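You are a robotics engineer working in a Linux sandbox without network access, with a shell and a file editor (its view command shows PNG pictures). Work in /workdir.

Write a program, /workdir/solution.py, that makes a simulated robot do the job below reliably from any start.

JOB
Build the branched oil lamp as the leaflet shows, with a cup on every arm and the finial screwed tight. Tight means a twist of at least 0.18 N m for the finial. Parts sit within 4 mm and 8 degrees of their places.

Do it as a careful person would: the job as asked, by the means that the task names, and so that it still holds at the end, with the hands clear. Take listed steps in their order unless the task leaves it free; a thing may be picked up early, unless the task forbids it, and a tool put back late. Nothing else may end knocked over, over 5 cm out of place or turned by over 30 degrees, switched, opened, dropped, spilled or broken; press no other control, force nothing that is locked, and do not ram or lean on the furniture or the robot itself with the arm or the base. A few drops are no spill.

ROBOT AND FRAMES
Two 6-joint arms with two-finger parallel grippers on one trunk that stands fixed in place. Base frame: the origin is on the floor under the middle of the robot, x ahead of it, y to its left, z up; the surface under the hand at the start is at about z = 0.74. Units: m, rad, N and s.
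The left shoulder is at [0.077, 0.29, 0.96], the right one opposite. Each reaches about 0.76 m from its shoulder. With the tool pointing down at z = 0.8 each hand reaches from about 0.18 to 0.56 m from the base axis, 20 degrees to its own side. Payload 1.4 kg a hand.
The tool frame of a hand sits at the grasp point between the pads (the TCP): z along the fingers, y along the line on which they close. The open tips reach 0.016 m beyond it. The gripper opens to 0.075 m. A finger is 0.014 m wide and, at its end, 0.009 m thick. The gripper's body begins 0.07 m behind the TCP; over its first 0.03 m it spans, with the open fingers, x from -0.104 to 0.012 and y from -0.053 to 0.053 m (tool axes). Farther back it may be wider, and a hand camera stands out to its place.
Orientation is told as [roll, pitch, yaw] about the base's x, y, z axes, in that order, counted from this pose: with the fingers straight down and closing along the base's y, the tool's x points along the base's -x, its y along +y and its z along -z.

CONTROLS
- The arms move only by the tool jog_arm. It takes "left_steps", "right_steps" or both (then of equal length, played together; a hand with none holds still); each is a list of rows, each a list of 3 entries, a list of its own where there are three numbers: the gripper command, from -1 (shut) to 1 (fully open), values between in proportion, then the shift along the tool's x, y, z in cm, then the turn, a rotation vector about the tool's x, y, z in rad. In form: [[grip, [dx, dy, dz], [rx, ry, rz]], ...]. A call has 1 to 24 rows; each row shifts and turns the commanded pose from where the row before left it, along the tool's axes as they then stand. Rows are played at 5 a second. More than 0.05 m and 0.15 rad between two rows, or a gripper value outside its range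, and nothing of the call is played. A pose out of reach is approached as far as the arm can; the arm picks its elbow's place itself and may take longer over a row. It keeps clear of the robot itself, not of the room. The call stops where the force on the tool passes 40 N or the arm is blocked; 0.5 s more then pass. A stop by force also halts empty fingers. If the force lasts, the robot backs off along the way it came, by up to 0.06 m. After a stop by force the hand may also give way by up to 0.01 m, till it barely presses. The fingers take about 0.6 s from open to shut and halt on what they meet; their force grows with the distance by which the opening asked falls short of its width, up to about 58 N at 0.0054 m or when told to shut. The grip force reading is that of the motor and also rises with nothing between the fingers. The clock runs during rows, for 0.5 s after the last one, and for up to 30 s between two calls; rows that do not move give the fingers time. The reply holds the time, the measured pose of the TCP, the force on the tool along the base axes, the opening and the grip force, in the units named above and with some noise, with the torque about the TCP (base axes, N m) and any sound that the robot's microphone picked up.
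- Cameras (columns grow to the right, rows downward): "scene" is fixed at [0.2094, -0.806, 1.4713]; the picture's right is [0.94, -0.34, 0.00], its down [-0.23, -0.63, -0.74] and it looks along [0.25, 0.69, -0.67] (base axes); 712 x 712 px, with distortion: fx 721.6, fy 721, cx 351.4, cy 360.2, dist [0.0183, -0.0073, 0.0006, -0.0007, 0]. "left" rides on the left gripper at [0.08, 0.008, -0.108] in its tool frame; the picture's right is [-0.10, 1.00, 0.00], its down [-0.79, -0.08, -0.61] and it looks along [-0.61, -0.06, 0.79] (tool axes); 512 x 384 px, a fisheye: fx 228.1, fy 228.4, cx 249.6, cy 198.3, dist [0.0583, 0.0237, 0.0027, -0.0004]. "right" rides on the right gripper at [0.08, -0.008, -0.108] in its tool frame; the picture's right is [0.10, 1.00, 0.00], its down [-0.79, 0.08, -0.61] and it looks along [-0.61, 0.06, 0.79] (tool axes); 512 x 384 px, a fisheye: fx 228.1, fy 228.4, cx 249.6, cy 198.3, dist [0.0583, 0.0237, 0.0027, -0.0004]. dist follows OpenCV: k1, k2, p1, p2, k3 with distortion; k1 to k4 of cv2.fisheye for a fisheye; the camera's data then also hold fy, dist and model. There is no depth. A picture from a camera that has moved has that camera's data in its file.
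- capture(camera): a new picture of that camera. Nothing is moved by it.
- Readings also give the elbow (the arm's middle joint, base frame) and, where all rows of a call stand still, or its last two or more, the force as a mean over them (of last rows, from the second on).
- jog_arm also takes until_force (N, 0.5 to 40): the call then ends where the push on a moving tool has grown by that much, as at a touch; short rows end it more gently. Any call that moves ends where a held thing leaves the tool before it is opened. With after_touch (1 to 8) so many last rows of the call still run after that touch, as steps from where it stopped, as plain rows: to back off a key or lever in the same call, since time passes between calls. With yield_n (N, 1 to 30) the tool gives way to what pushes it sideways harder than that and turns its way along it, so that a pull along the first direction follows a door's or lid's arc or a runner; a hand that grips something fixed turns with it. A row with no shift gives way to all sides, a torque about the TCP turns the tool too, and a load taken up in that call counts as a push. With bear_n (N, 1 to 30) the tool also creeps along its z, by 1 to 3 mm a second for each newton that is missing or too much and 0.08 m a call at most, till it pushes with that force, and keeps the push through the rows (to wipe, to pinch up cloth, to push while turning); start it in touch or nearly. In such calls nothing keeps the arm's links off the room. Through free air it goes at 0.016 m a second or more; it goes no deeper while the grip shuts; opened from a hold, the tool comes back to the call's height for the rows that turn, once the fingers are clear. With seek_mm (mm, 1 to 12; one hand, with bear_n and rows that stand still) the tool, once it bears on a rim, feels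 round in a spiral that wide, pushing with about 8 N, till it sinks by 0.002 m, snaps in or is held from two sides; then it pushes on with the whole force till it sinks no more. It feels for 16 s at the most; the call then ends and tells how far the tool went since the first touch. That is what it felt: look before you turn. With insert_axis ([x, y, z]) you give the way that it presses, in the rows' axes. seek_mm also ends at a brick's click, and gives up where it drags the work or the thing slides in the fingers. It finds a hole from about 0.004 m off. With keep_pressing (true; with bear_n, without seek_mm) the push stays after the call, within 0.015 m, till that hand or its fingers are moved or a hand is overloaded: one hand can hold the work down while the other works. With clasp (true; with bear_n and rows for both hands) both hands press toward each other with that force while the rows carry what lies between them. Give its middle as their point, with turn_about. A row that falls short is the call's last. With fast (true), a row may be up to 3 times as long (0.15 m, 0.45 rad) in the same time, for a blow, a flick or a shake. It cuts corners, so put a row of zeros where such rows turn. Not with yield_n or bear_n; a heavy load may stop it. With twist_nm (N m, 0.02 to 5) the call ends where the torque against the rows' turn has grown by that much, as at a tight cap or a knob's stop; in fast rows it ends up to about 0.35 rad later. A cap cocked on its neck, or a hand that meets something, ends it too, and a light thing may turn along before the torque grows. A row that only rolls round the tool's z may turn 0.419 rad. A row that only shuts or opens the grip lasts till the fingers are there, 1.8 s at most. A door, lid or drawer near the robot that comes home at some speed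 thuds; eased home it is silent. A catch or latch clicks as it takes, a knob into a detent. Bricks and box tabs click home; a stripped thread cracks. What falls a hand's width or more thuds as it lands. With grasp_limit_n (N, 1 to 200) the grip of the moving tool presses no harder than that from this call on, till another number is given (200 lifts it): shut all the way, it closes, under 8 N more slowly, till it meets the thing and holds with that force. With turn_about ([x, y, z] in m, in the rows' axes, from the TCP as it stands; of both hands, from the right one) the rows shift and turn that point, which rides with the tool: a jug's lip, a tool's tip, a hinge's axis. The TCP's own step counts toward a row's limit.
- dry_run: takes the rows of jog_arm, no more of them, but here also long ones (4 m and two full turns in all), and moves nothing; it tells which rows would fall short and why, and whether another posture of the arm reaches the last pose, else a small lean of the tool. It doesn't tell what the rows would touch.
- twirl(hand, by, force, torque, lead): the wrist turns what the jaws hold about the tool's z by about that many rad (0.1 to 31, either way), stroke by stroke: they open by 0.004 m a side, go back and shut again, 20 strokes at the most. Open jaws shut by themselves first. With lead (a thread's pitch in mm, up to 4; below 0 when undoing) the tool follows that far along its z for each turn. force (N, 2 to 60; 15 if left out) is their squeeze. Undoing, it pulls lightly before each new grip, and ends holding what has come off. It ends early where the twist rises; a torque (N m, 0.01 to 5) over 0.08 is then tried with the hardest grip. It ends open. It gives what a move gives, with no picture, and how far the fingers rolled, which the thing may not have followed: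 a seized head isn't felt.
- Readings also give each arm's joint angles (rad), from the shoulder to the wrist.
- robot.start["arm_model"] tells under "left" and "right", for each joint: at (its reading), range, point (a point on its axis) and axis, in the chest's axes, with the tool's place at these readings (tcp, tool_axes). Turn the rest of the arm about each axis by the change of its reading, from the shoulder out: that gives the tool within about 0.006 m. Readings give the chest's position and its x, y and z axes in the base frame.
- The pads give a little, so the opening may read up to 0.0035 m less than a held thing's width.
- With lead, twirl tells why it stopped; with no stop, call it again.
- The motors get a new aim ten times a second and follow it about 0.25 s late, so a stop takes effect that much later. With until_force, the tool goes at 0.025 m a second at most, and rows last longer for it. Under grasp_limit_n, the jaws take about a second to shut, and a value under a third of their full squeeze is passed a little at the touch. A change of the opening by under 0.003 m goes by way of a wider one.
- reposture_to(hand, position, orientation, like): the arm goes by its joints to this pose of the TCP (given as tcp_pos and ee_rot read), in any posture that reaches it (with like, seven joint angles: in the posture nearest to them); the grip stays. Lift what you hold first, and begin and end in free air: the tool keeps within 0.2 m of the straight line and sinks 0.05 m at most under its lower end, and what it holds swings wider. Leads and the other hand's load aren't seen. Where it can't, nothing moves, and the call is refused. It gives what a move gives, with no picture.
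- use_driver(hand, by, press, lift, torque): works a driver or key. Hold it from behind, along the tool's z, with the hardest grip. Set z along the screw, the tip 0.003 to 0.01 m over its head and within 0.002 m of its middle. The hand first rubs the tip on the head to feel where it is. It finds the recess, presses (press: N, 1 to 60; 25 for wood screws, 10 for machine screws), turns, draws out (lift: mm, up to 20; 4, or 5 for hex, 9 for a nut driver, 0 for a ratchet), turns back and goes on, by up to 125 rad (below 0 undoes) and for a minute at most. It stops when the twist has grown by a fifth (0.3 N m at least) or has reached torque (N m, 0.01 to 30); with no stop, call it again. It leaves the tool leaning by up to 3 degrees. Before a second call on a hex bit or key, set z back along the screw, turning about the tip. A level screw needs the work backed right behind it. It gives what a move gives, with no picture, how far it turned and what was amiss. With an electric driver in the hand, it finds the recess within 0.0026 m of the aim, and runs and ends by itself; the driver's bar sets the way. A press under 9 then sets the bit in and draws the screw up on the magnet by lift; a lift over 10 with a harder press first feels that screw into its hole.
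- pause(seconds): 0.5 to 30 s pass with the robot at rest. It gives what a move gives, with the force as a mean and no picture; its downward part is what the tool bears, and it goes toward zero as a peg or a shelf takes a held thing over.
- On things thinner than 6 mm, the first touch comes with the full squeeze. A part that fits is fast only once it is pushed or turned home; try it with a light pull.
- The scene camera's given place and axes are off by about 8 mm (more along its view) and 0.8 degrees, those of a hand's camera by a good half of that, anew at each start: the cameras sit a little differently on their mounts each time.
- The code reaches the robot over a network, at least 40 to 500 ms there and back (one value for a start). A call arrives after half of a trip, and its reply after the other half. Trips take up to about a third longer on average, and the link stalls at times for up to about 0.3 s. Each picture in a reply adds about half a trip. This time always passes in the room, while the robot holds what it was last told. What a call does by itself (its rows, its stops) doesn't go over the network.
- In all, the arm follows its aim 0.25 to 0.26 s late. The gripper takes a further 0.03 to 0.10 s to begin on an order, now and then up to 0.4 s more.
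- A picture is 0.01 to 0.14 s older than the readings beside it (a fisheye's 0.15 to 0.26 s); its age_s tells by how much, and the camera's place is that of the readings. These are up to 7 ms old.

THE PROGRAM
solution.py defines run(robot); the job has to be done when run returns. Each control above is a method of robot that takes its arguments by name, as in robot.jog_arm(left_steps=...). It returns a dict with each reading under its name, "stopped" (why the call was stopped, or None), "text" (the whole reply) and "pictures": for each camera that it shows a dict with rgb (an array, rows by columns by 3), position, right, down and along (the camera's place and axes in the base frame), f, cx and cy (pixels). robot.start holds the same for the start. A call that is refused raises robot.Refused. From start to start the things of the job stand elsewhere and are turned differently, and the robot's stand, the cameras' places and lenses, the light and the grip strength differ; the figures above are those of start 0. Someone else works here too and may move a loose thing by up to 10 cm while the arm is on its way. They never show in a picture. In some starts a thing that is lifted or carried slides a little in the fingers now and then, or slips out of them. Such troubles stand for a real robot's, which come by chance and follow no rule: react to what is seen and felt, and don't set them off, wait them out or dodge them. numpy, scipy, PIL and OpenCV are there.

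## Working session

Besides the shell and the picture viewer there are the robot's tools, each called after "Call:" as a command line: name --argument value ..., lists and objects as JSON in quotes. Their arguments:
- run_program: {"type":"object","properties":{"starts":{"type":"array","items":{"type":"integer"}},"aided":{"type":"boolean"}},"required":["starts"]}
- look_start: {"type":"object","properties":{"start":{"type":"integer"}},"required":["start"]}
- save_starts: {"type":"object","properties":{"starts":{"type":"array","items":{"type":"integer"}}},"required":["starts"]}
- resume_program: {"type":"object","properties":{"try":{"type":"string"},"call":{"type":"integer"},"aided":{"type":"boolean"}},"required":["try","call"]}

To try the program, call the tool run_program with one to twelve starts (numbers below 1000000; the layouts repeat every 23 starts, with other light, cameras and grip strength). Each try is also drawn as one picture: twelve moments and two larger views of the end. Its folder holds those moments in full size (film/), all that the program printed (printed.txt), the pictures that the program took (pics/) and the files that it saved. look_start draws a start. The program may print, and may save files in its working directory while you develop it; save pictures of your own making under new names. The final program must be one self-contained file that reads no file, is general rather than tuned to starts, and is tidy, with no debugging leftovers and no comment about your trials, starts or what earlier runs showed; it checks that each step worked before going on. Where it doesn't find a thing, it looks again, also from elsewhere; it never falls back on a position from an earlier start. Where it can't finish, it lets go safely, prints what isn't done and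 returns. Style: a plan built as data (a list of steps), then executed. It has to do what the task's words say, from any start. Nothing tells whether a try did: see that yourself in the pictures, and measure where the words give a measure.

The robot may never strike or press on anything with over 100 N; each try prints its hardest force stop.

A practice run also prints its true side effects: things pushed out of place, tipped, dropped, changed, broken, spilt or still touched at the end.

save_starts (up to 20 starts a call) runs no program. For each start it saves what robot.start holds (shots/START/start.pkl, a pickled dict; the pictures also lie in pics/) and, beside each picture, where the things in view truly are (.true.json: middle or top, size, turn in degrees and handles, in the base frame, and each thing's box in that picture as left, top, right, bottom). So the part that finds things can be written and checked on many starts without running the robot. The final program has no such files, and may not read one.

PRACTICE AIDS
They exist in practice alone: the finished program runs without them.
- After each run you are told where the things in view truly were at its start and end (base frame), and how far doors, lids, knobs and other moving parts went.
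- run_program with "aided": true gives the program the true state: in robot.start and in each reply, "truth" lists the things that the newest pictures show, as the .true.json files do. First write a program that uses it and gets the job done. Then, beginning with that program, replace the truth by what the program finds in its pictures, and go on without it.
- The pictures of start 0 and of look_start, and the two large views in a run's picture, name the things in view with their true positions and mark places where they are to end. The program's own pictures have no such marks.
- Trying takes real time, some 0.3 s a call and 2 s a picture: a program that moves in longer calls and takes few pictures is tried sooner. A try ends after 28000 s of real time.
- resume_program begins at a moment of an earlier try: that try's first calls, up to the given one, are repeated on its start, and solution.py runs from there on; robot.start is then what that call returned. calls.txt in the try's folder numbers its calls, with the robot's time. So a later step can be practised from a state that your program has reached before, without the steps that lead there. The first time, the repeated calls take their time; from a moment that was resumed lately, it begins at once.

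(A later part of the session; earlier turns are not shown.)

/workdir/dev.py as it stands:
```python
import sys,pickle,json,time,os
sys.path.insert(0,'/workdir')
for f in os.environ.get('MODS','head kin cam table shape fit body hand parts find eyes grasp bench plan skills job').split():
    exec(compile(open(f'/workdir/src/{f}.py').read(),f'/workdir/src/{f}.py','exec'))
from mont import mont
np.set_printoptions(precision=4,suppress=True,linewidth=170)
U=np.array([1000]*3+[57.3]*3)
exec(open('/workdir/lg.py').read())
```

View /workdir/v/m.png

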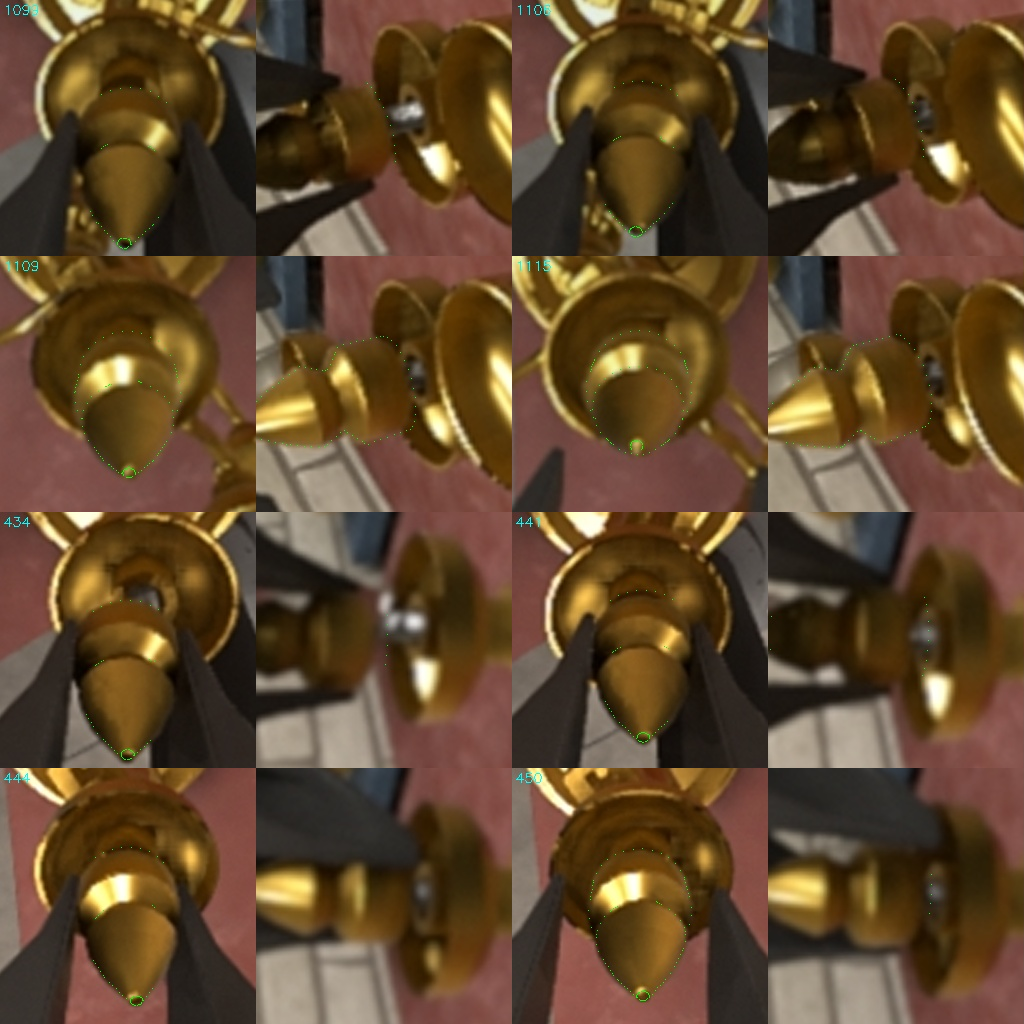

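```bash
cd /workdir; for s in 24 26 27 28 29 38; do grep -B1 "  sits" runs/023_start$s/log.txt | grep -v "^--" | paste - - | sed -E "s/^([0-9]+)\|[0-9]+ +fit ([a-z ]+) \[[^]]*\] (l=[^ ]+) (s=[^ ]+).*sits/$s \1 \2 \3 \4/" ; done | cut -c1-130 | awk '{print}' | sort -k3,3 -s | head -120; for s in 24 26 27 38; do awk '/> finial/{p=1} p' runs/023_start$s/log.txt | grep "tap\|FIN above\|FIN rest" | head -6 | cut -c1-150; done
```

```text
24 1156 bowl l=0.38 s=0.59/234,0.66/231 [-0.04  0.12 -0.64  0.32 -0.18 -0.15]
26 347 bowl l=0.59 s=0.76/214,0.72/238 [-0.01  0.03 -0.43 -0.22 -0.45  0.19]
27 1195 bowl l=0.42 s=0.65/254,0.67/256 [-0.03  0.05 -0.39 -0.13  0.12 -0.65]
28 1071 bowl l=0.41 s=0.56/217,0.54/172 [-0.25  0.03  0.17  0.01 -0.85 -0.93]
29 397 bowl l=0.47 s=0.66/211,0.61/249 [-0.02 -0.2  -0.09 -0.41 -0.62 -1.21]
38 1035 bowl l=0.39 s=0.44/247,0.71/204 [-0.29  0.17 -0.26 -0.11 -0.57  0.83]
24 283 cross hub l=0.43 s=0.59/161,0.78/162 [ 0.02 -0.12 -0.35  0.18 -0.09  0.12]
26 239 cross hub l=0.03 s=0.76/136,0.00/0 [ 0.1   0.1  -0.48  0.81 -0.27  0.78]
27 303 cross hub l=0.42 s=0.52/141,0.80/174 [-0.08 -0.18 -0.89  0.45 -0.32 -3.16]
28 273 cross hub l=-0.01 s=0.68/107,0.81/85 [-0.03 -0.04 -0.17 -0.05 -0.48  0.23]
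29 291 cross hub l=0.33 s=0.71/160,0.77/210 [-0.03  0.04 -0.58  0.19  0.51 -0.27]
38 277 cross hub l=0.03 s=0.74/121,0.68/18 [-0.05  0.07 -0.63  1.71 -0.95  0.21]
24 659 cup l=0.34 s=0.46/90,0.75/108 [ 0.07 -0.02  1.01  2.22 -0.61  0.76]
24 693 cup l=0.70 s=0.67/106,0.78/95 [-0.16 -0.08  0.32  0.09 -1.98  0.93]
24 729 cup l=0.71 s=0.69/106,0.79/109 [-0.06  0.    0.06  1.84  0.97  0.26]
24 763 cup l=0.54 s=0.68/103,0.53/113 [-0.07  0.14  0.87 -1.37 -0.62 -0.29]
24 1082 cup l=0.78 s=0.79/64,0.77/95 [ 0.03 -0.06 -0.83  0.67  0.19  0.99]
24 1121 cup l=0.63 s=0.69/115,0.65/121 [-0.05 -0.08  0.3  -0.61  0.05  0.25]
24 1219 cup l=0.71 s=0.90/20,0.78/96,0.61/98 [ 0.39 -0.39  1.09  2.3  -0.2   0.69]
24 1219 cup l=0.77 s=0.69/81,1.00/40,0.78/92 [-0.15  0.87 -2.51  1.21  0.09  0.72]
24 1219 cup l=0.66 s=0.95/41,0.75/4,0.70/47 [-0.15  0.37  1.52 -1.72 -1.56 -0.06]
24 1219 cup l=0.59 s=0.92/51,0.92/24,0.80/20 [-0.42 -0.58 -3.14  2.32 -4.24  1.62]
24 1225 cup l=0.44 s=0.60/99,0.42/98,0.49/98 [-2.34 -0.64 -3.38  0.74  0.48 -1.94]
24 1319 cup l=0.23 s=0.48/109,0.61/111 [0.01 0.   0.53 2.69 0.6  0.22]
24 1327 cup l=0.70 s=0.00/0,0.72/112,0.69/117 [ 0.72 -1.18  2.66  5.21 -0.52  0.93]
24 1327 cup l=0.85 s=0.83/103,0.83/101,0.92/25 [ 1.77 -0.16 -2.27  4.72  2.3   0.48]
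24 1327 cup l=0.68 s=1.00/11,0.76/13,0.78/52 [-0.32  0.33 -0.58  0.1  -2.28 -0.45]
24 1327 cup l=0.26 s=0.77/16,0.39/10,0.58/92 [ 0.45 -0.91  0.96  4.57  0.97  0.32]
27 717 cup l=0.39 s=0.72/79,0.83/96 [-0.12 -0.09 -0.    4.51 -0.45 -2.47]
27 751 cup l=0.55 s=0.65/90,0.86/108 [ -0.05  -0.47   1.13  -0.67  -2.41 -14.79]
27 789 cup l=0.69 s=0.70/105,0.76/106 [ 0.02 -0.09  0.35 -0.04  1.95  0.06]
27 836 cup l=0.65 s=0.82/107,0.58/116 [ 0.18  0.06 -0.13 -1.23 -0.47  0.71]
27 1120 cup l=0.58 s=0.42/105,0.82/105 [-0.09 -0.41  0.84  2.45 -3.7  -0.41]
27 1160 cup l=0.60 s=0.00/0,0.53/110 [ 0.15  0.03  0.58 -1.51 -0.18  0.07]
28 593 cup l=0.77 s=0.74/107,0.78/102 [ 0.07 -0.05  0.82 -0.11  3.01  0.18]
28 647 cup l=0.25 s=0.67/89,0.75/112 [-0.07 -0.05  0.05 -0.98 -2.47 -0.36]
28 681 cup l=0.72 s=0.72/98,0.71/111 [-0.04 -0.05  0.11  0.48  0.78 -0.47]
28 717 cup l=0.69 s=0.71/106,0.82/108 [ 0.07  0.02 -0.17 -1.73 -1.56  1.82]
28 976 cup l=0.76 s=0.70/83,0.74/99 [0.25 1.61 0.48 2.41 2.24 8.36]
28 1037 cup l=0.76 s=0.70/77,0.71/101 [ 0.2  -0.18  0.32  0.11  1.61  0.97]
38 560 cup l=0.47 s=0.65/89,0.69/119 [-0.11 -0.17  1.17 -0.54 -2.73 -0.17]
38 596 cup l=0.72 s=0.63/76,0.78/98 [-0.06 -0.12  0.88  2.31  0.71  0.31]
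38 640 cup l=0.64 s=0.66/92,0.65/114 [ 0.13 -0.07  0.26  1.34 -1.43  1.55]
38 675 cup l=0.68 s=0.67/102,0.77/72 [-0.06  0.06 -0.06  1.43 -1.03 -0.12]
38 947 cup l=0.63 s=0.71/100,0.67/110 [ 0.02 -0.23  1.8  -0.72 -2.99  0.13]
38 1000 cup l=0.72 s=0.85/111,0.80/85 [ 0.05  0.06  0.11  0.38 -0.57  0.39]
38 1095 cup l=0.80 s=0.81/104,0.84/99,0.71/80 [-0.2  -0.88  0.27  1.4  -2.55 -0.25]
38 1095 cup l=0.72 s=0.84/66,0.93/4,0.63/104 [-0.12 -0.39  0.6  -0.23 -0.02  1.37]
38 1095 cup l=0.75 s=0.00/0,0.78/88,0.79/91 [-0.65  0.02 -0.36  2.07 -3.47  0.01]
38 1095 cup l=0.61 s=0.66/67,0.00/0,0.00/0 [-0.62  0.7  -1.01 -1.86 -3.63  0.25]
38 1095 cup l=0.61 s=0.58/86,0.66/117,0.71/91 [ 0.71 -0.47  1.07  2.4  -3.06  0.33]
38 1095 cup l=0.61 s=0.68/124,0.67/123,0.66/118 [-0.23  0.92  1.4  -1.52  0.53 -2.41]
24 197 dish l=0.38 s=0.58/298,0.52/140 [ 0.06 -0.07  0.04 -0.31  0.05  0.02]
26 152 dish l=0.23 s=0.67/306,0.81/54 [ 0.03  0.27 -0.01 -0.52 -0.25  0.11]
27 179 dish l=0.30 s=0.55/284,0.00/0 [-0.05 -0.01 -0.21 -0.47 -0.21 -0.04]
28 189 dish l=0.40 s=0.61/300,0.00/0 [ 0.05 -0.   -0.5  -0.43  0.05 -0.  ]
29 179 dish l=0.33 s=0.63/307,0.34/235 [-0.13 -0.06 -1.23 -0.43 -0.13 -1.31]
38 194 dish l=0.53 s=0.69/289,0.96/54 [ 0.04  0.14 -0.05  0.06 -0.01 -0.19]
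24 1213 finial l=0.02 s=0.45/91,0.36/75,0.38/92 [-0.41  0.1  -0.64  3.37  3.99  0.03]
26 403 finial l=0.07 s=0.43/87,0.44/89,0.52/71 [-2.76 -0.31 -3.91  5.39  2.39  2.74]
27 1243 finial l=0.14 s=0.43/108,0.52/54 [ 0.18 -5.2   6.69 -1.59 -6.84 -5.24]
28 1118 finial l=0.22 s=0.67/108,0.79/107 [-0.   -0.12  5.34 -2.02  3.23  2.66]
28 1125 finial l=0.56 s=0.71/105,0.64/105,0.64/108 [ 2.09 -0.37  3.28 -0.81  0.73 -0.02]
29 453 finial l=0.29 s=0.55/103,0.43/59 [-0.77  2.21  4.    2.36  3.93  0.4 ]
29 461 finial l=0.53 s=0.66/106,0.70/108,0.45/107 [ 2.47 -1.27  5.94 -0.74  1.38 -9.11]
38 1082 finial l=0.08 s=0.50/103,0.50/76 [-1.29 -3.39 14.91  0.52 -3.87  5.7 ]
38 1089 finial l=0.34 s=0.52/94,0.46/91,0.44/92 [-0.54  0.92 -0.41 -1.22 -2.29  3.03]
24 339 long arm l=0.57 s=0.90/68,0.58/159 [-0.04 -0.05 -0.01  0.53  1.78 -0.31]
24 390 long arm l=0.60 s=0.75/42,0.68/215 [ 0.16 -0.11  0.06  0.15  1.58  0.61]
24 507 long arm l=0.52 s=0.65/53,0.66/184 [-0.07  0.01  0.49  0.99  1.48 -0.4 ]
24 624 long arm l=0.54 s=0.55/92,0.81/84 [ 0.26  0.1  -0.47  1.01 -0.87 -1.14]
27 357 long arm l=0.76 s=0.74/62,0.70/210 [ 0.22 -0.18 -0.32 -0.18  1.97  0.16]
27 432 long arm l=0.59 s=0.83/118,0.50/176 [ 0.11  0.02 -0.39 -0.46  2.22 -0.04]
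27 505 long arm l=0.47 s=0.66/161,0.52/184 [ 0.16  0.08 -0.67  0.57  2.06 -0.49]
27 669 long arm l=0.47 s=0.37/110,0.85/82 [ 0.2   0.14 -0.31  0.46 -0.08 -0.58]
28 323 long arm l=0.63 s=0.88/66,0.65/199 [0.5  0.86 1.11 1.34 3.99 0.13]
28 393 long arm l=0.68 s=0.57/10,0.75/215 [ 0.13 -0.05  0.08  0.39  2.8   0.44]
28 452 long arm l=0.41 s=0.68/112,0.73/105 [ 0.    0.04  0.07  0.56  1.98 -0.38]
28 552 long arm l=0.39 s=0.29/89,0.90/83 [ 0.15 -0.   -0.06  0.35 -0.34 -0.52]
38 331 long arm l=0.66 s=0.78/46,0.76/210 [ 0.05  0.02  0.35  1.83  3.3  -0.13]
38 382 long arm l=0.67 s=0.78/107,0.79/206 [ 0.32 -0.3   1.8  -1.09  5.18 -0.44]
38 468 long arm l=0.58 s=0.72/145,0.70/148 [ 0.55 -0.17  0.29 -2.09  0.95 -1.11]
38 524 long arm l=0.46 s=0.42/94,0.83/81 [ 0.01  0.04 -0.26  1.08 -0.33 -0.93]
24 241 short baluster l=0.49 s=0.76/79,0.76/94 [-0.   -0.2  -0.1  -0.03  1.12 -0.2 ]
24 884 short arm l=0.54 s=0.38/108,0.59/116 [ 0.   -0.18  0.36 -0.23  0.25 -0.2 ]
24 1047 short arm l=0.74 s=0.77/99,0.67/137 [ 0.13 -0.01  0.34 -1.93  2.74  0.29]
26 198 short baluster l=0.47 s=0.73/67,0.48/26 [-0.09  0.12  0.62  0.4   0.43  0.57]
27 243 short baluster l=0.40 s=0.57/115,0.75/44 [ 0.12  0.35 -0.53 -1.43 -1.03 -0.11]
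27 986 short arm l=0.43 s=0.72/112,0.49/130 [ 0.1  -0.03  0.92 -1.62  2.15  1.12]
27 1082 short arm l=0.81 s=0.71/99,0.78/166 [ 0.08 -0.08  0.07 -1.3   1.22  0.5 ]
28 236 short baluster l=0.34 s=0.61/105,0.57/111 [-0.07  0.06 -0.42  0.71 -0.14  0.74]
28 848 short arm l=0.65 s=0.72/124,0.60/110 [-0.13  0.03  0.4  -0.63  1.27  0.7 ]
28 942 short arm l=0.69 s=0.71/129,0.67/154 [ 0.03 -0.08 -0.28 -0.45  1.61  0.06]
29 245 short baluster l=0.54 s=0.67/78,0.00/0 [-0.06  0.16 -0.03 -0.64  0.2   2.  ]
38 237 short baluster l=0.47 s=0.81/67,0.72/122 [-0.1   0.21 -0.1  -1.08 -1.18 -1.18]
38 808 short arm l=0.65 s=0.63/111,0.66/112 [-0.04  0.04  0.4  -0.9   0.32 -0.38]
38 910 short arm l=0.79 s=0.85/81,0.72/141 [ 0.12 -0.07  0.72 -1.83  1.37 -0.27]
24 844 straight hub l=0.72 s=0.89/144,0.80/148 [ 0.06 -0.26 -0.47  1.48 -0.26 -0.79]
26 311 straight hub l=0.77 s=0.88/133,0.80/139 [ 0.12 -0.14 -0.59 -0.79  0.06 -0.04]
27 912 straight hub l=0.63 s=0.81/132,0.86/144 [ 0.06 -0.2  -0.32  0.3  -0.25 -0.21]
28 793 straight hub l=0.70 s=0.83/128,0.85/138 [ 0.07 -0.13 -0.25  1.01 -0.07  0.53]
29 363 straight hub l=0.68 s=0.89/138,0.76/129 [ 0.02 -0.21 -0.48  0.03 -0.84 -0.27]
38 756 straight hub l=0.49 s=0.41/125,0.94/134 [ 0.05 -0.1  -0.4  -0.65 -4.59  5.59]
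24 801 tall baluster l=0.47 s=0.57/107,0.61/104 [-0.05  0.03 -0.04  0.28  0.78  0.07]
26 278 tall baluster l=0.59 s=0.62/114,0.77/111 [ 0.06  0.01 -0.32 -0.16  0.21  0.64]
27 877 tall baluster l=0.55 s=0.48/113,0.88/90 [ 0.21 -0.07 -1.33 -0.37 -0.92  1.69]
28 757 tall baluster l=0.70 s=0.74/115,0.95/22 [ 0.14 -0.04 -0.3  -0.57 -0.93 -0.45]
29 329 tall baluster l=0.57 s=0.52/108,0.68/117 [-0.02  0.02  0.03 -0.29  0.36  0.07]
38 715 tall baluster l=0.57 s=0.54/110,0.91/79 [ 0.01 -0.06 -0.68 -0.59 -0.08  1.83]
1183|2818   FIN above on rod [ 1.09  0.29 11.88 -0.15  0.1  -0.06] over bowl [-0.75  1.06 12.87] tool [  2.84  -1.71 241.9 ] F [-0.2 -0.9 -1.8] w 26.2
1184|2820   tap [0. 0.] [-0.32 -0.28 -4.2 ] [1.3 1.9 2.6]
1185|2822   tap [-0.52  0.47] [-1.62  0.01 -4.11] [3.1 2.6 2.2]
1186|2824   tap [ 0.09 -0.99] [-0.83 -1.18 -3.9 ] [1.3 1.4 1.2]
1187|2826   tap [0.74 0.96] [-0.32  0.32 -4.19] [1.3 1.4 2.6]
1190|2831   FIN rest on rod [ 0.28  0.07  5.75 -0.27  0.65 -0.03] over bowl [-0.26  0.44  7.06] tool [  3.15  -2.11 235.83] F [-0.9  0.1 -1.9] w 26.2 
377|816   FIN above on rod [-2.53 -2.08 11.85  0.15  0.12  0.08] over bowl [ 2.19  2.35 12.25] tool [  3.18   0.79 240.08] F [ 0.1  0.3 -1.9] w 25.9 q
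378|818   tap [0. 0.] [-0.82 -0.41  0.58] [1.9 2.6 2.7]
379|820   tap [-0.52  0.47] [-1.29 -0.21  0.25] [3.1 4.  7.8]
380|821   tap [ 0.09 -0.99] [-0.35 -0.41  0.38] [2.1 2.6 4.8]
381|823   tap [0.74 0.96] [0.32 1.05 0.02] [-0.4 -0.3  4.4]
384|828   FIN rest on rod [-0.54 -0.82  8.59  0.02  0.79 -0.15] over bowl [0.28 0.93 8.6 ] tool [  1.24  -0.72 237.02] F [-0.3 -0.7  2.2] w 25.9 q [  
1224|3053   FIN above on rod [-2.49 -1.86 16.45 -0.57 -1.5   0.03] over bowl [-3.04  0.96 18.07] tool [ -4.45   5.78 248.49] F [ 1.   0.7 -0.4] w 26.6
1225|3056   tap [0. 0.] [-0.51 -0.4  -2.4 ] [1.9 1.1 3.5]
1226|3058   tap [-0.52  0.47] [-1.1   0.39 -2.47] [1.2 0.9 4. ]
1227|3060   tap [ 0.09 -0.99] [-0.62 -1.86 -2.46] [2.4 2.5 3.7]
1228|3062   tap [0.74 0.96] [-0.24  1.87 -2.53] [3.  1.5 4.6]
1231|3066   FIN rest on rod [ 2.24 -5.72  4.42  0.63  0.83 -0.13] over bowl [-3.28 -5.26  5.33] tool [ -4.63  -0.59 237.65] F [-2.9 -1.7 -2.7] w 26.6 
1063|2589   FIN above on rod [ 0.57 -2.1  12.02 -0.38 -0.1   0.09] over bowl [-1.52  1.96 12.36] tool [  1.27  -0.73 240.38] F [ 0.4  0.8 -1.9] w 26.3
1064|2592   tap [0. 0.] [ 0.02  1.72 -0.71] [1.6 1.7 3.6]
1065|2594   tap [-0.52  0.47] [-0.36  1.94 -0.93] [2.6 3.5 7.2]
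1066|2596   tap [ 0.09 -0.99] [-0.68  0.42 -0.72] [3.1 2.8 3.7]
1067|2598   tap [0.74 0.96] [ 1.32  2.33 -0.71] [0.4 1.3 4.5]
1070|2603   FIN rest on rod [-0.36 -1.21  9.15 -0.35  0.33  0.14] over bowl [-0.3   1.65 10.  ] tool [  2.37  -1.24 237.73] F [-0.9 -1.5 -0.7] w 26.3 
```

```bash
cd /workdir; sed -n 1,110p src/find.py; cat mock.py | head -150
```

```text
# ---------------------------------------------------------------- finding parts in pictures

class Thing(Guess):
    """A part of the lamp. Its pose counts from its host: the part it sits on, a hand's camera, or else the room."""

    def __init__(self, kind, at):
        super().__init__(at, spread(5, 12))
        self.kind, self.shape, self.likeness = kind, SHAPES[kind], 0.0
        self.host, self.guests, self.seat, self.doubt = None, [], None, spread(2, 3)
        rise = self.middle[2] - self.shape.middle[2] - TABLE
        self.standing = 'arm' not in kind and at[2, 2] > 0.9 and abs(rise) < 0.007
        if self.standing:
            self.at = pose(swing(at[:3, 2], EZ) @ at[:3, :3], self.middle - (self.shape.middle[2] + rise) * EZ)
            self.information = spread((5, 5, 0.3), (0.2, 0.2, 15))

    def put(self, host, place, doubt):
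        """Gives the thing a new host, and a doubt that each later fit of its pose begins with."""
        if self.host:
            self.host.guests.remove(self)
        self.host, self.at, self.doubt = host, inv(host.place) @ place if host else place, doubt
        if host:
            host.guests.append(self)

    def lay(self, place):
        """Puts the thing on the table, where later fits may shift and turn it, but hardly lift or tilt it."""
        if 'arm' not in self.kind and place[2, 2] > 0.999:
            self.put(None, place, spread((2, 2, 0.2), (0.1, 0.1, 3 if 'hub' in self.kind else 0.7)))
        else:
            self.put(None, place, spread((3, 3, 0.4), (1.5, 1.5, 6), moved(place, -apply(place, self.shape.middle))))

    @property
    def place(self):
        return self.host.place @ self.at if self.host else self.at

    @property
    def chain(self):
        return (self.host.chain if self.host else []) + [(self, False)]

    @property
    def family(self):
        return [self] + [thing for guest in self.guests for thing in guest.family]

    @property
    def middle(self):
        return apply(self.place, self.shape.middle)

    @property
    def solid(self):
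        return self.shape, self.place


def lattice(low, high, size):
    return np.stack(np.meshgrid(*(np.arange(a, b, size, dtype=np.float32) for a, b in zip(low, high)), indexing='ij'), -1)


def in_the_way(solids, view, target, radius):
    """Those of the solids that may hide, or be hidden by, a ball about the target."""
    eye = view.at[:3, 3]
    rays = np.array([apply(at, shape.middle) for shape, at in solids] + [target]) - eye
    size = np.arcsin(np.minimum(np.r_[[shape.radius for shape, _ in solids], radius] / np.linalg.norm(rays, axis=1), 1))
    apart = np.arccos(np.clip(unit(rays) @ unit(rays[-1]), -1, 1))
    return [solid for solid, near in zip(solids, apart < size + size[-1]) if near]


def silhouette(view, shape, at):
    """A window of the picture about the shape, and the pixels in it that the shape covers."""
    uv, size = view.pixels(apply(at, shape.skin)), (view.lens.width, view.lens.height)
    (left, top), (right, bottom) = np.clip([uv.min(0) - 6, uv.max(0) + 7], 0, size).astype(int)
    window, back = np.s_[top:bottom, left:right], inv(at) @ view.at
    rays, covered = view.lens.grid[window], np.zeros((bottom - top, right - left), np.uint8)
    if covered.size:
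        cv2.fillConvexPoly(covered, cv2.convexHull((uv - (left, top)).round().astype(np.int32)), 1)
        covered = cv2.dilate(covered, np.ones((3, 3), np.uint8))
        covered[covered > 0] = shape.hides(apply(back, 2 * rays[covered > 0]), back[:3, 3])
    return window, covered


def widened(image, pixels):
    return cv2.dilate(image, cv2.getStructuringElement(cv2.MORPH_ELLIPSE, (2 * pixels + 1,) * 2))


def showing(views, thing, most=7):
    """Those of the views that show a thing best."""
    points = apply(thing.place, thing.shape.probes[0])
    worth = np.array([v.sample(v.clear, points).mean() ** 2 / np.linalg.norm(v.at[:3, 3] - thing.middle) for v in views])
    return [views[k] for k in np.argsort(-worth)[:most] if worth[k] > 1.2]


def sightings_of(thing, views, solids, fixed=False):
    """Sightings whose fit leaves the views where they are; if fixed, also the thing's hosts."""
    chain = [(Guess(thing.host.place, spread(0.3, 0.1)), False), (thing, False)] if fixed and thing.host else thing.chain
    return [Sighting(v, thing.shape, chain[-1:] if v is thing.chain[0][0] else [(Guess(v.at, v.information), True)] + chain,
                     in_the_way(solids, v, thing.middle, thing.shape.radius), thing.kind != 'rod') for v in views]


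def likeness(sightings, taken=None):
    """How well fitted sightings show their shape: new brass inside its outline, none round it, and its edges."""
    inside, around, edges = np.zeros((3, 2))
    for s in sightings:
        if s.count:
            T, lens = s.relative(), s.view.lens
            at, across = lens.project(apply(T, s.shape.edges[s.index[s.rim], 0])), s.across[s.rim]
            size = lens.f[0] / np.linalg.norm(apply(T, s.shape.middle))
            inner, outer = at - max(0.0022 * size, 1.2) * across, at + max(0.003 * size, 3) * across
            weight = s.share[s.rim] * ~s.shape.hides(apply(inv(T), 2 * lens.rays(outer)), inv(T)[:3, 3], 0.001)
            free = [1 - sample(taken[s.view], uv) if taken else 1 for uv in (inner, outer)]
            inside += (weight * free[0]) @ sample(s.view.evidence, inner), (weight * (1 + free[0]) / 2).sum()
            around += (weight * free[1]) @ np.maximum(sample(s.view.evidence, outer), 0), (weight * free[1]).sum()
exec(open('/workdir/dev.py').read())
import traceback, builtins
os.makedirs('runs/mock',exist_ok=True)
class Mock:
    class Refused(Exception): pass
    def __init__(s):
        s.start=pickle.load(open('/workdir/shots/0/start.pkl','rb')); s.r=dict(s.start); s.calls=s.pics=s.rows=0; s.block={k:0 for k in SIDES}; s.bench=None
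        s.T={k:pose(Rotation.from_euler('xyz',s.r[k+'_ee_rot']).as_matrix()@DOWN,s.r[k+'_tcp_pos']) for k in SIDES}
    def jog_arm(s,**k):
        s.calls+=1; text=''
        for side in SIDES:
            Q=[]
            for g,d,r in k.get(side+'_steps',[]):
                assert np.linalg.norm(d)<=5 and np.linalg.norm(r)<=(0.419 if abs(r[0])+abs(r[1])+np.abs(d).sum()<1e-9 else 0.15),(d,r)
                T=s.T[side]@twist(np.r_[np.array(d)/100,r]); s.rows+=1
                q,room=inverse(side,T)
                if min((q-Q_LOW).min(),(Q_HIGH-q).min())<-0.01 or room<-0.3: text='out of reach'; log('   MOCK out of reach',side,np.degrees(q).round()); break
                s.T[side]=T; w=0.0375*(g+1); Q.append(q)
                if w>s.block[side]: s.block[side]=0
                s.r[side+'_width']=max(w,s.block[side])
            s.r[side+'_tcp_pos']=s.T[side][:3,3]; s.r[side+'_ee_rot']=Rotation.from_matrix(s.T[side][:3,:3]@DOWN).as_euler('xyz')
        return dict(s.r,stopped=None,text=text)
    def twirl(s,**k): s.calls+=1; s.block[k['hand']]=0; s.r[k['hand']+'_width']+=0.008; return dict(s.r,stopped='the twist rose',text='tight')
def log(*a): builtins.print('%d'%M.calls,*a,file=LOGF,flush=True)
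print=log; SETBACKS=2; said=lambda r:''
class S:
    support,count=0.9,100
def look(self,hand):
    M.pics+=1; v=View(M.start['pictures'][hand.side],hand.lens,hand.place,hand.side); v.q=hand.q; hand.view=v; return v
Eyes.look=Eyes.glance=look; Hand.STIFFNESS=Hand.STIFFNESS*1e9
Bench.confirm=lambda self,t,v:True
Bench.refit=lambda self,things,views,*a:{t:[S] for t in things}
Bench.gone=lambda self,v:[]; Bench.brass_at=lambda *a:(1,100)
def align_lamp(self):
    v=self.look_round(apply(self.lamp.at,0.11*EZ),(-0.7,0.7),0.7,0.19,0.1)
    if len(v)<2: log('   WARN align views',len(v))
Bench.align_lamp=align_lamp
def unshape(d): s=Shape(); s.__dict__.update(d); return s
def survey(self):
    B=pickle.load(open(f'ds/{N}_bench.pkl','rb')); C=self.clutter=Clutter.__new__(Clutter); C.__dict__.update(B['clutter'])
    C.top=(unshape(B['top'][0]),B['top'][1]); C.rack=[(unshape(s),a) for s,a in B['rack']]
    for h in self.hands: self.park(h)
    if not any(k=='foot' for k,_ in B['things']): B['things']+=[(k,a) for k,a,*_ in pickle.load(open(f'ds/{N}_found.pkl','rb')) if k=='foot']
    for k,at in B['things']:
        t=Thing(k,at)
        if k=='foot': self.lamp=t; t.at=pose(spin(2,N*1.0),np.r_[at[:2,3],TABLE]); Thing('rod',t.at).put(t,t.at,spread(0.2,0.1))
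        self.things+=t.family
    self.fixed=Obstacles((C.points,0.001)); self.eyes.map=True; self.align_lamp()
Bench.survey=survey
Bench.search=lambda *a:0
_take=take_hold
def take_hold(hand,thing,grasp,*a):
    M.block[hand.side]=float(grasp.width); _take(hand,thing,grasp,*a)
    if thing.kind!='foot': thing.at=inv(hand.linkage.mount)@twist(hand.rng.normal(0,1,6)*[5e-4,2e-4,7e-4,0.004,0.015,0.004])@hand.linkage.mount@thing.at
def traced(name):
    f=globals()[name]
    def g(*a,**k):
        t=time.process_time(); c=M.calls; r=f(*a,**k)
        d=[x.side if isinstance(x,Hand) else '%s%s'%(x.kind,x.middle[:2].round(2)) if isinstance(x,Thing) else x.hand.side+' pivot %.2f drop %.3f'%(x.pivot,x.drop) if isinstance(x,Mount) else '' for x in a]
        log('  ',name,*[x for x in d if x],'cpu %.1f'%(time.process_time()-t),len(r) if isinstance(r,list) else '' if r is None else bool(r)); STAT[name]=STAT.get(name,0)+1; return r
    globals()[name]=g
for name in os.environ.get('TR','pick put_down slide hand_over seat plan_direct plan_pass plan_stagings plan_slides').split(): traced(name)
_watch=Bench.watch
def watch(self,hand,*a,**k):
    t=time.process_time(); r=_watch(self,hand,*a,**k)
    if r: d=r[0].at[:3,3]-a[0]; log('   VP',hand.side,'span %.2f elev %.0f az %.0f'%(np.linalg.norm(d),np.degrees(np.arcsin(unit(d)[2])),np.degrees(np.arctan2(d[1],d[0]))%360),'cpu %.1f'%(time.process_time()-t))
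    if not r: log('   WARN no viewpoint',hand.side,a[0].round(3)); STAT['noview']=STAT.get('noview',0)+1
    return r
Bench.watch=watch
_follow=Hand.follow
def follow(self,tools,*a,**k):
    if BENCH.lamp and len(tools):
        q=self.joints(np.array(tools))[0]; near=[t for t in BENCH.things if np.linalg.norm(t.middle-self.tool[:3,3])<0.0 or t.host is self]
        r=BENCH.obstacles([x for t in near for x in t.family]+(self.other.guests)).room(self.solids(q))
        if r.min()<-0.001: log('   WARN glide room %.1f'%(r.min()*1e3),self.side,traceback.extract_stack()[-3].name,traceback.extract_stack()[-4].name); STAT['tight']=STAT.get('tight',0)+1
    return _follow(self,tools,*a,**k)
Hand.follow=follow
if __name__=='__main__':
  for N in map(int,sys.argv[1:]):
    LOGF=open(f'runs/mock/{N}.txt','w'); M=Mock(); STAT={}; t0=time.process_time(); BENCH=Bench(M); done='all'
    try:
        name=''
        def logged(n,f):
            def g(*a): log(n); f(*a)
            return g
        un=carry_out(BENCH,[(n,logged(n,f),a) for n,f,a in PLAN])
        if un: done='FAIL ['+un[0]+']'
    except Exception: log(traceback.format_exc()); done='EXC '+name
    builtins.print(N,done,'calls',M.calls,'rows',M.rows,'pics',M.pics,'cpu %.0f'%(time.process_time()-t0),{k:v for k,v in STAT.items() if not k.startswith(('plan','best','seat'))},flush=True)
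```

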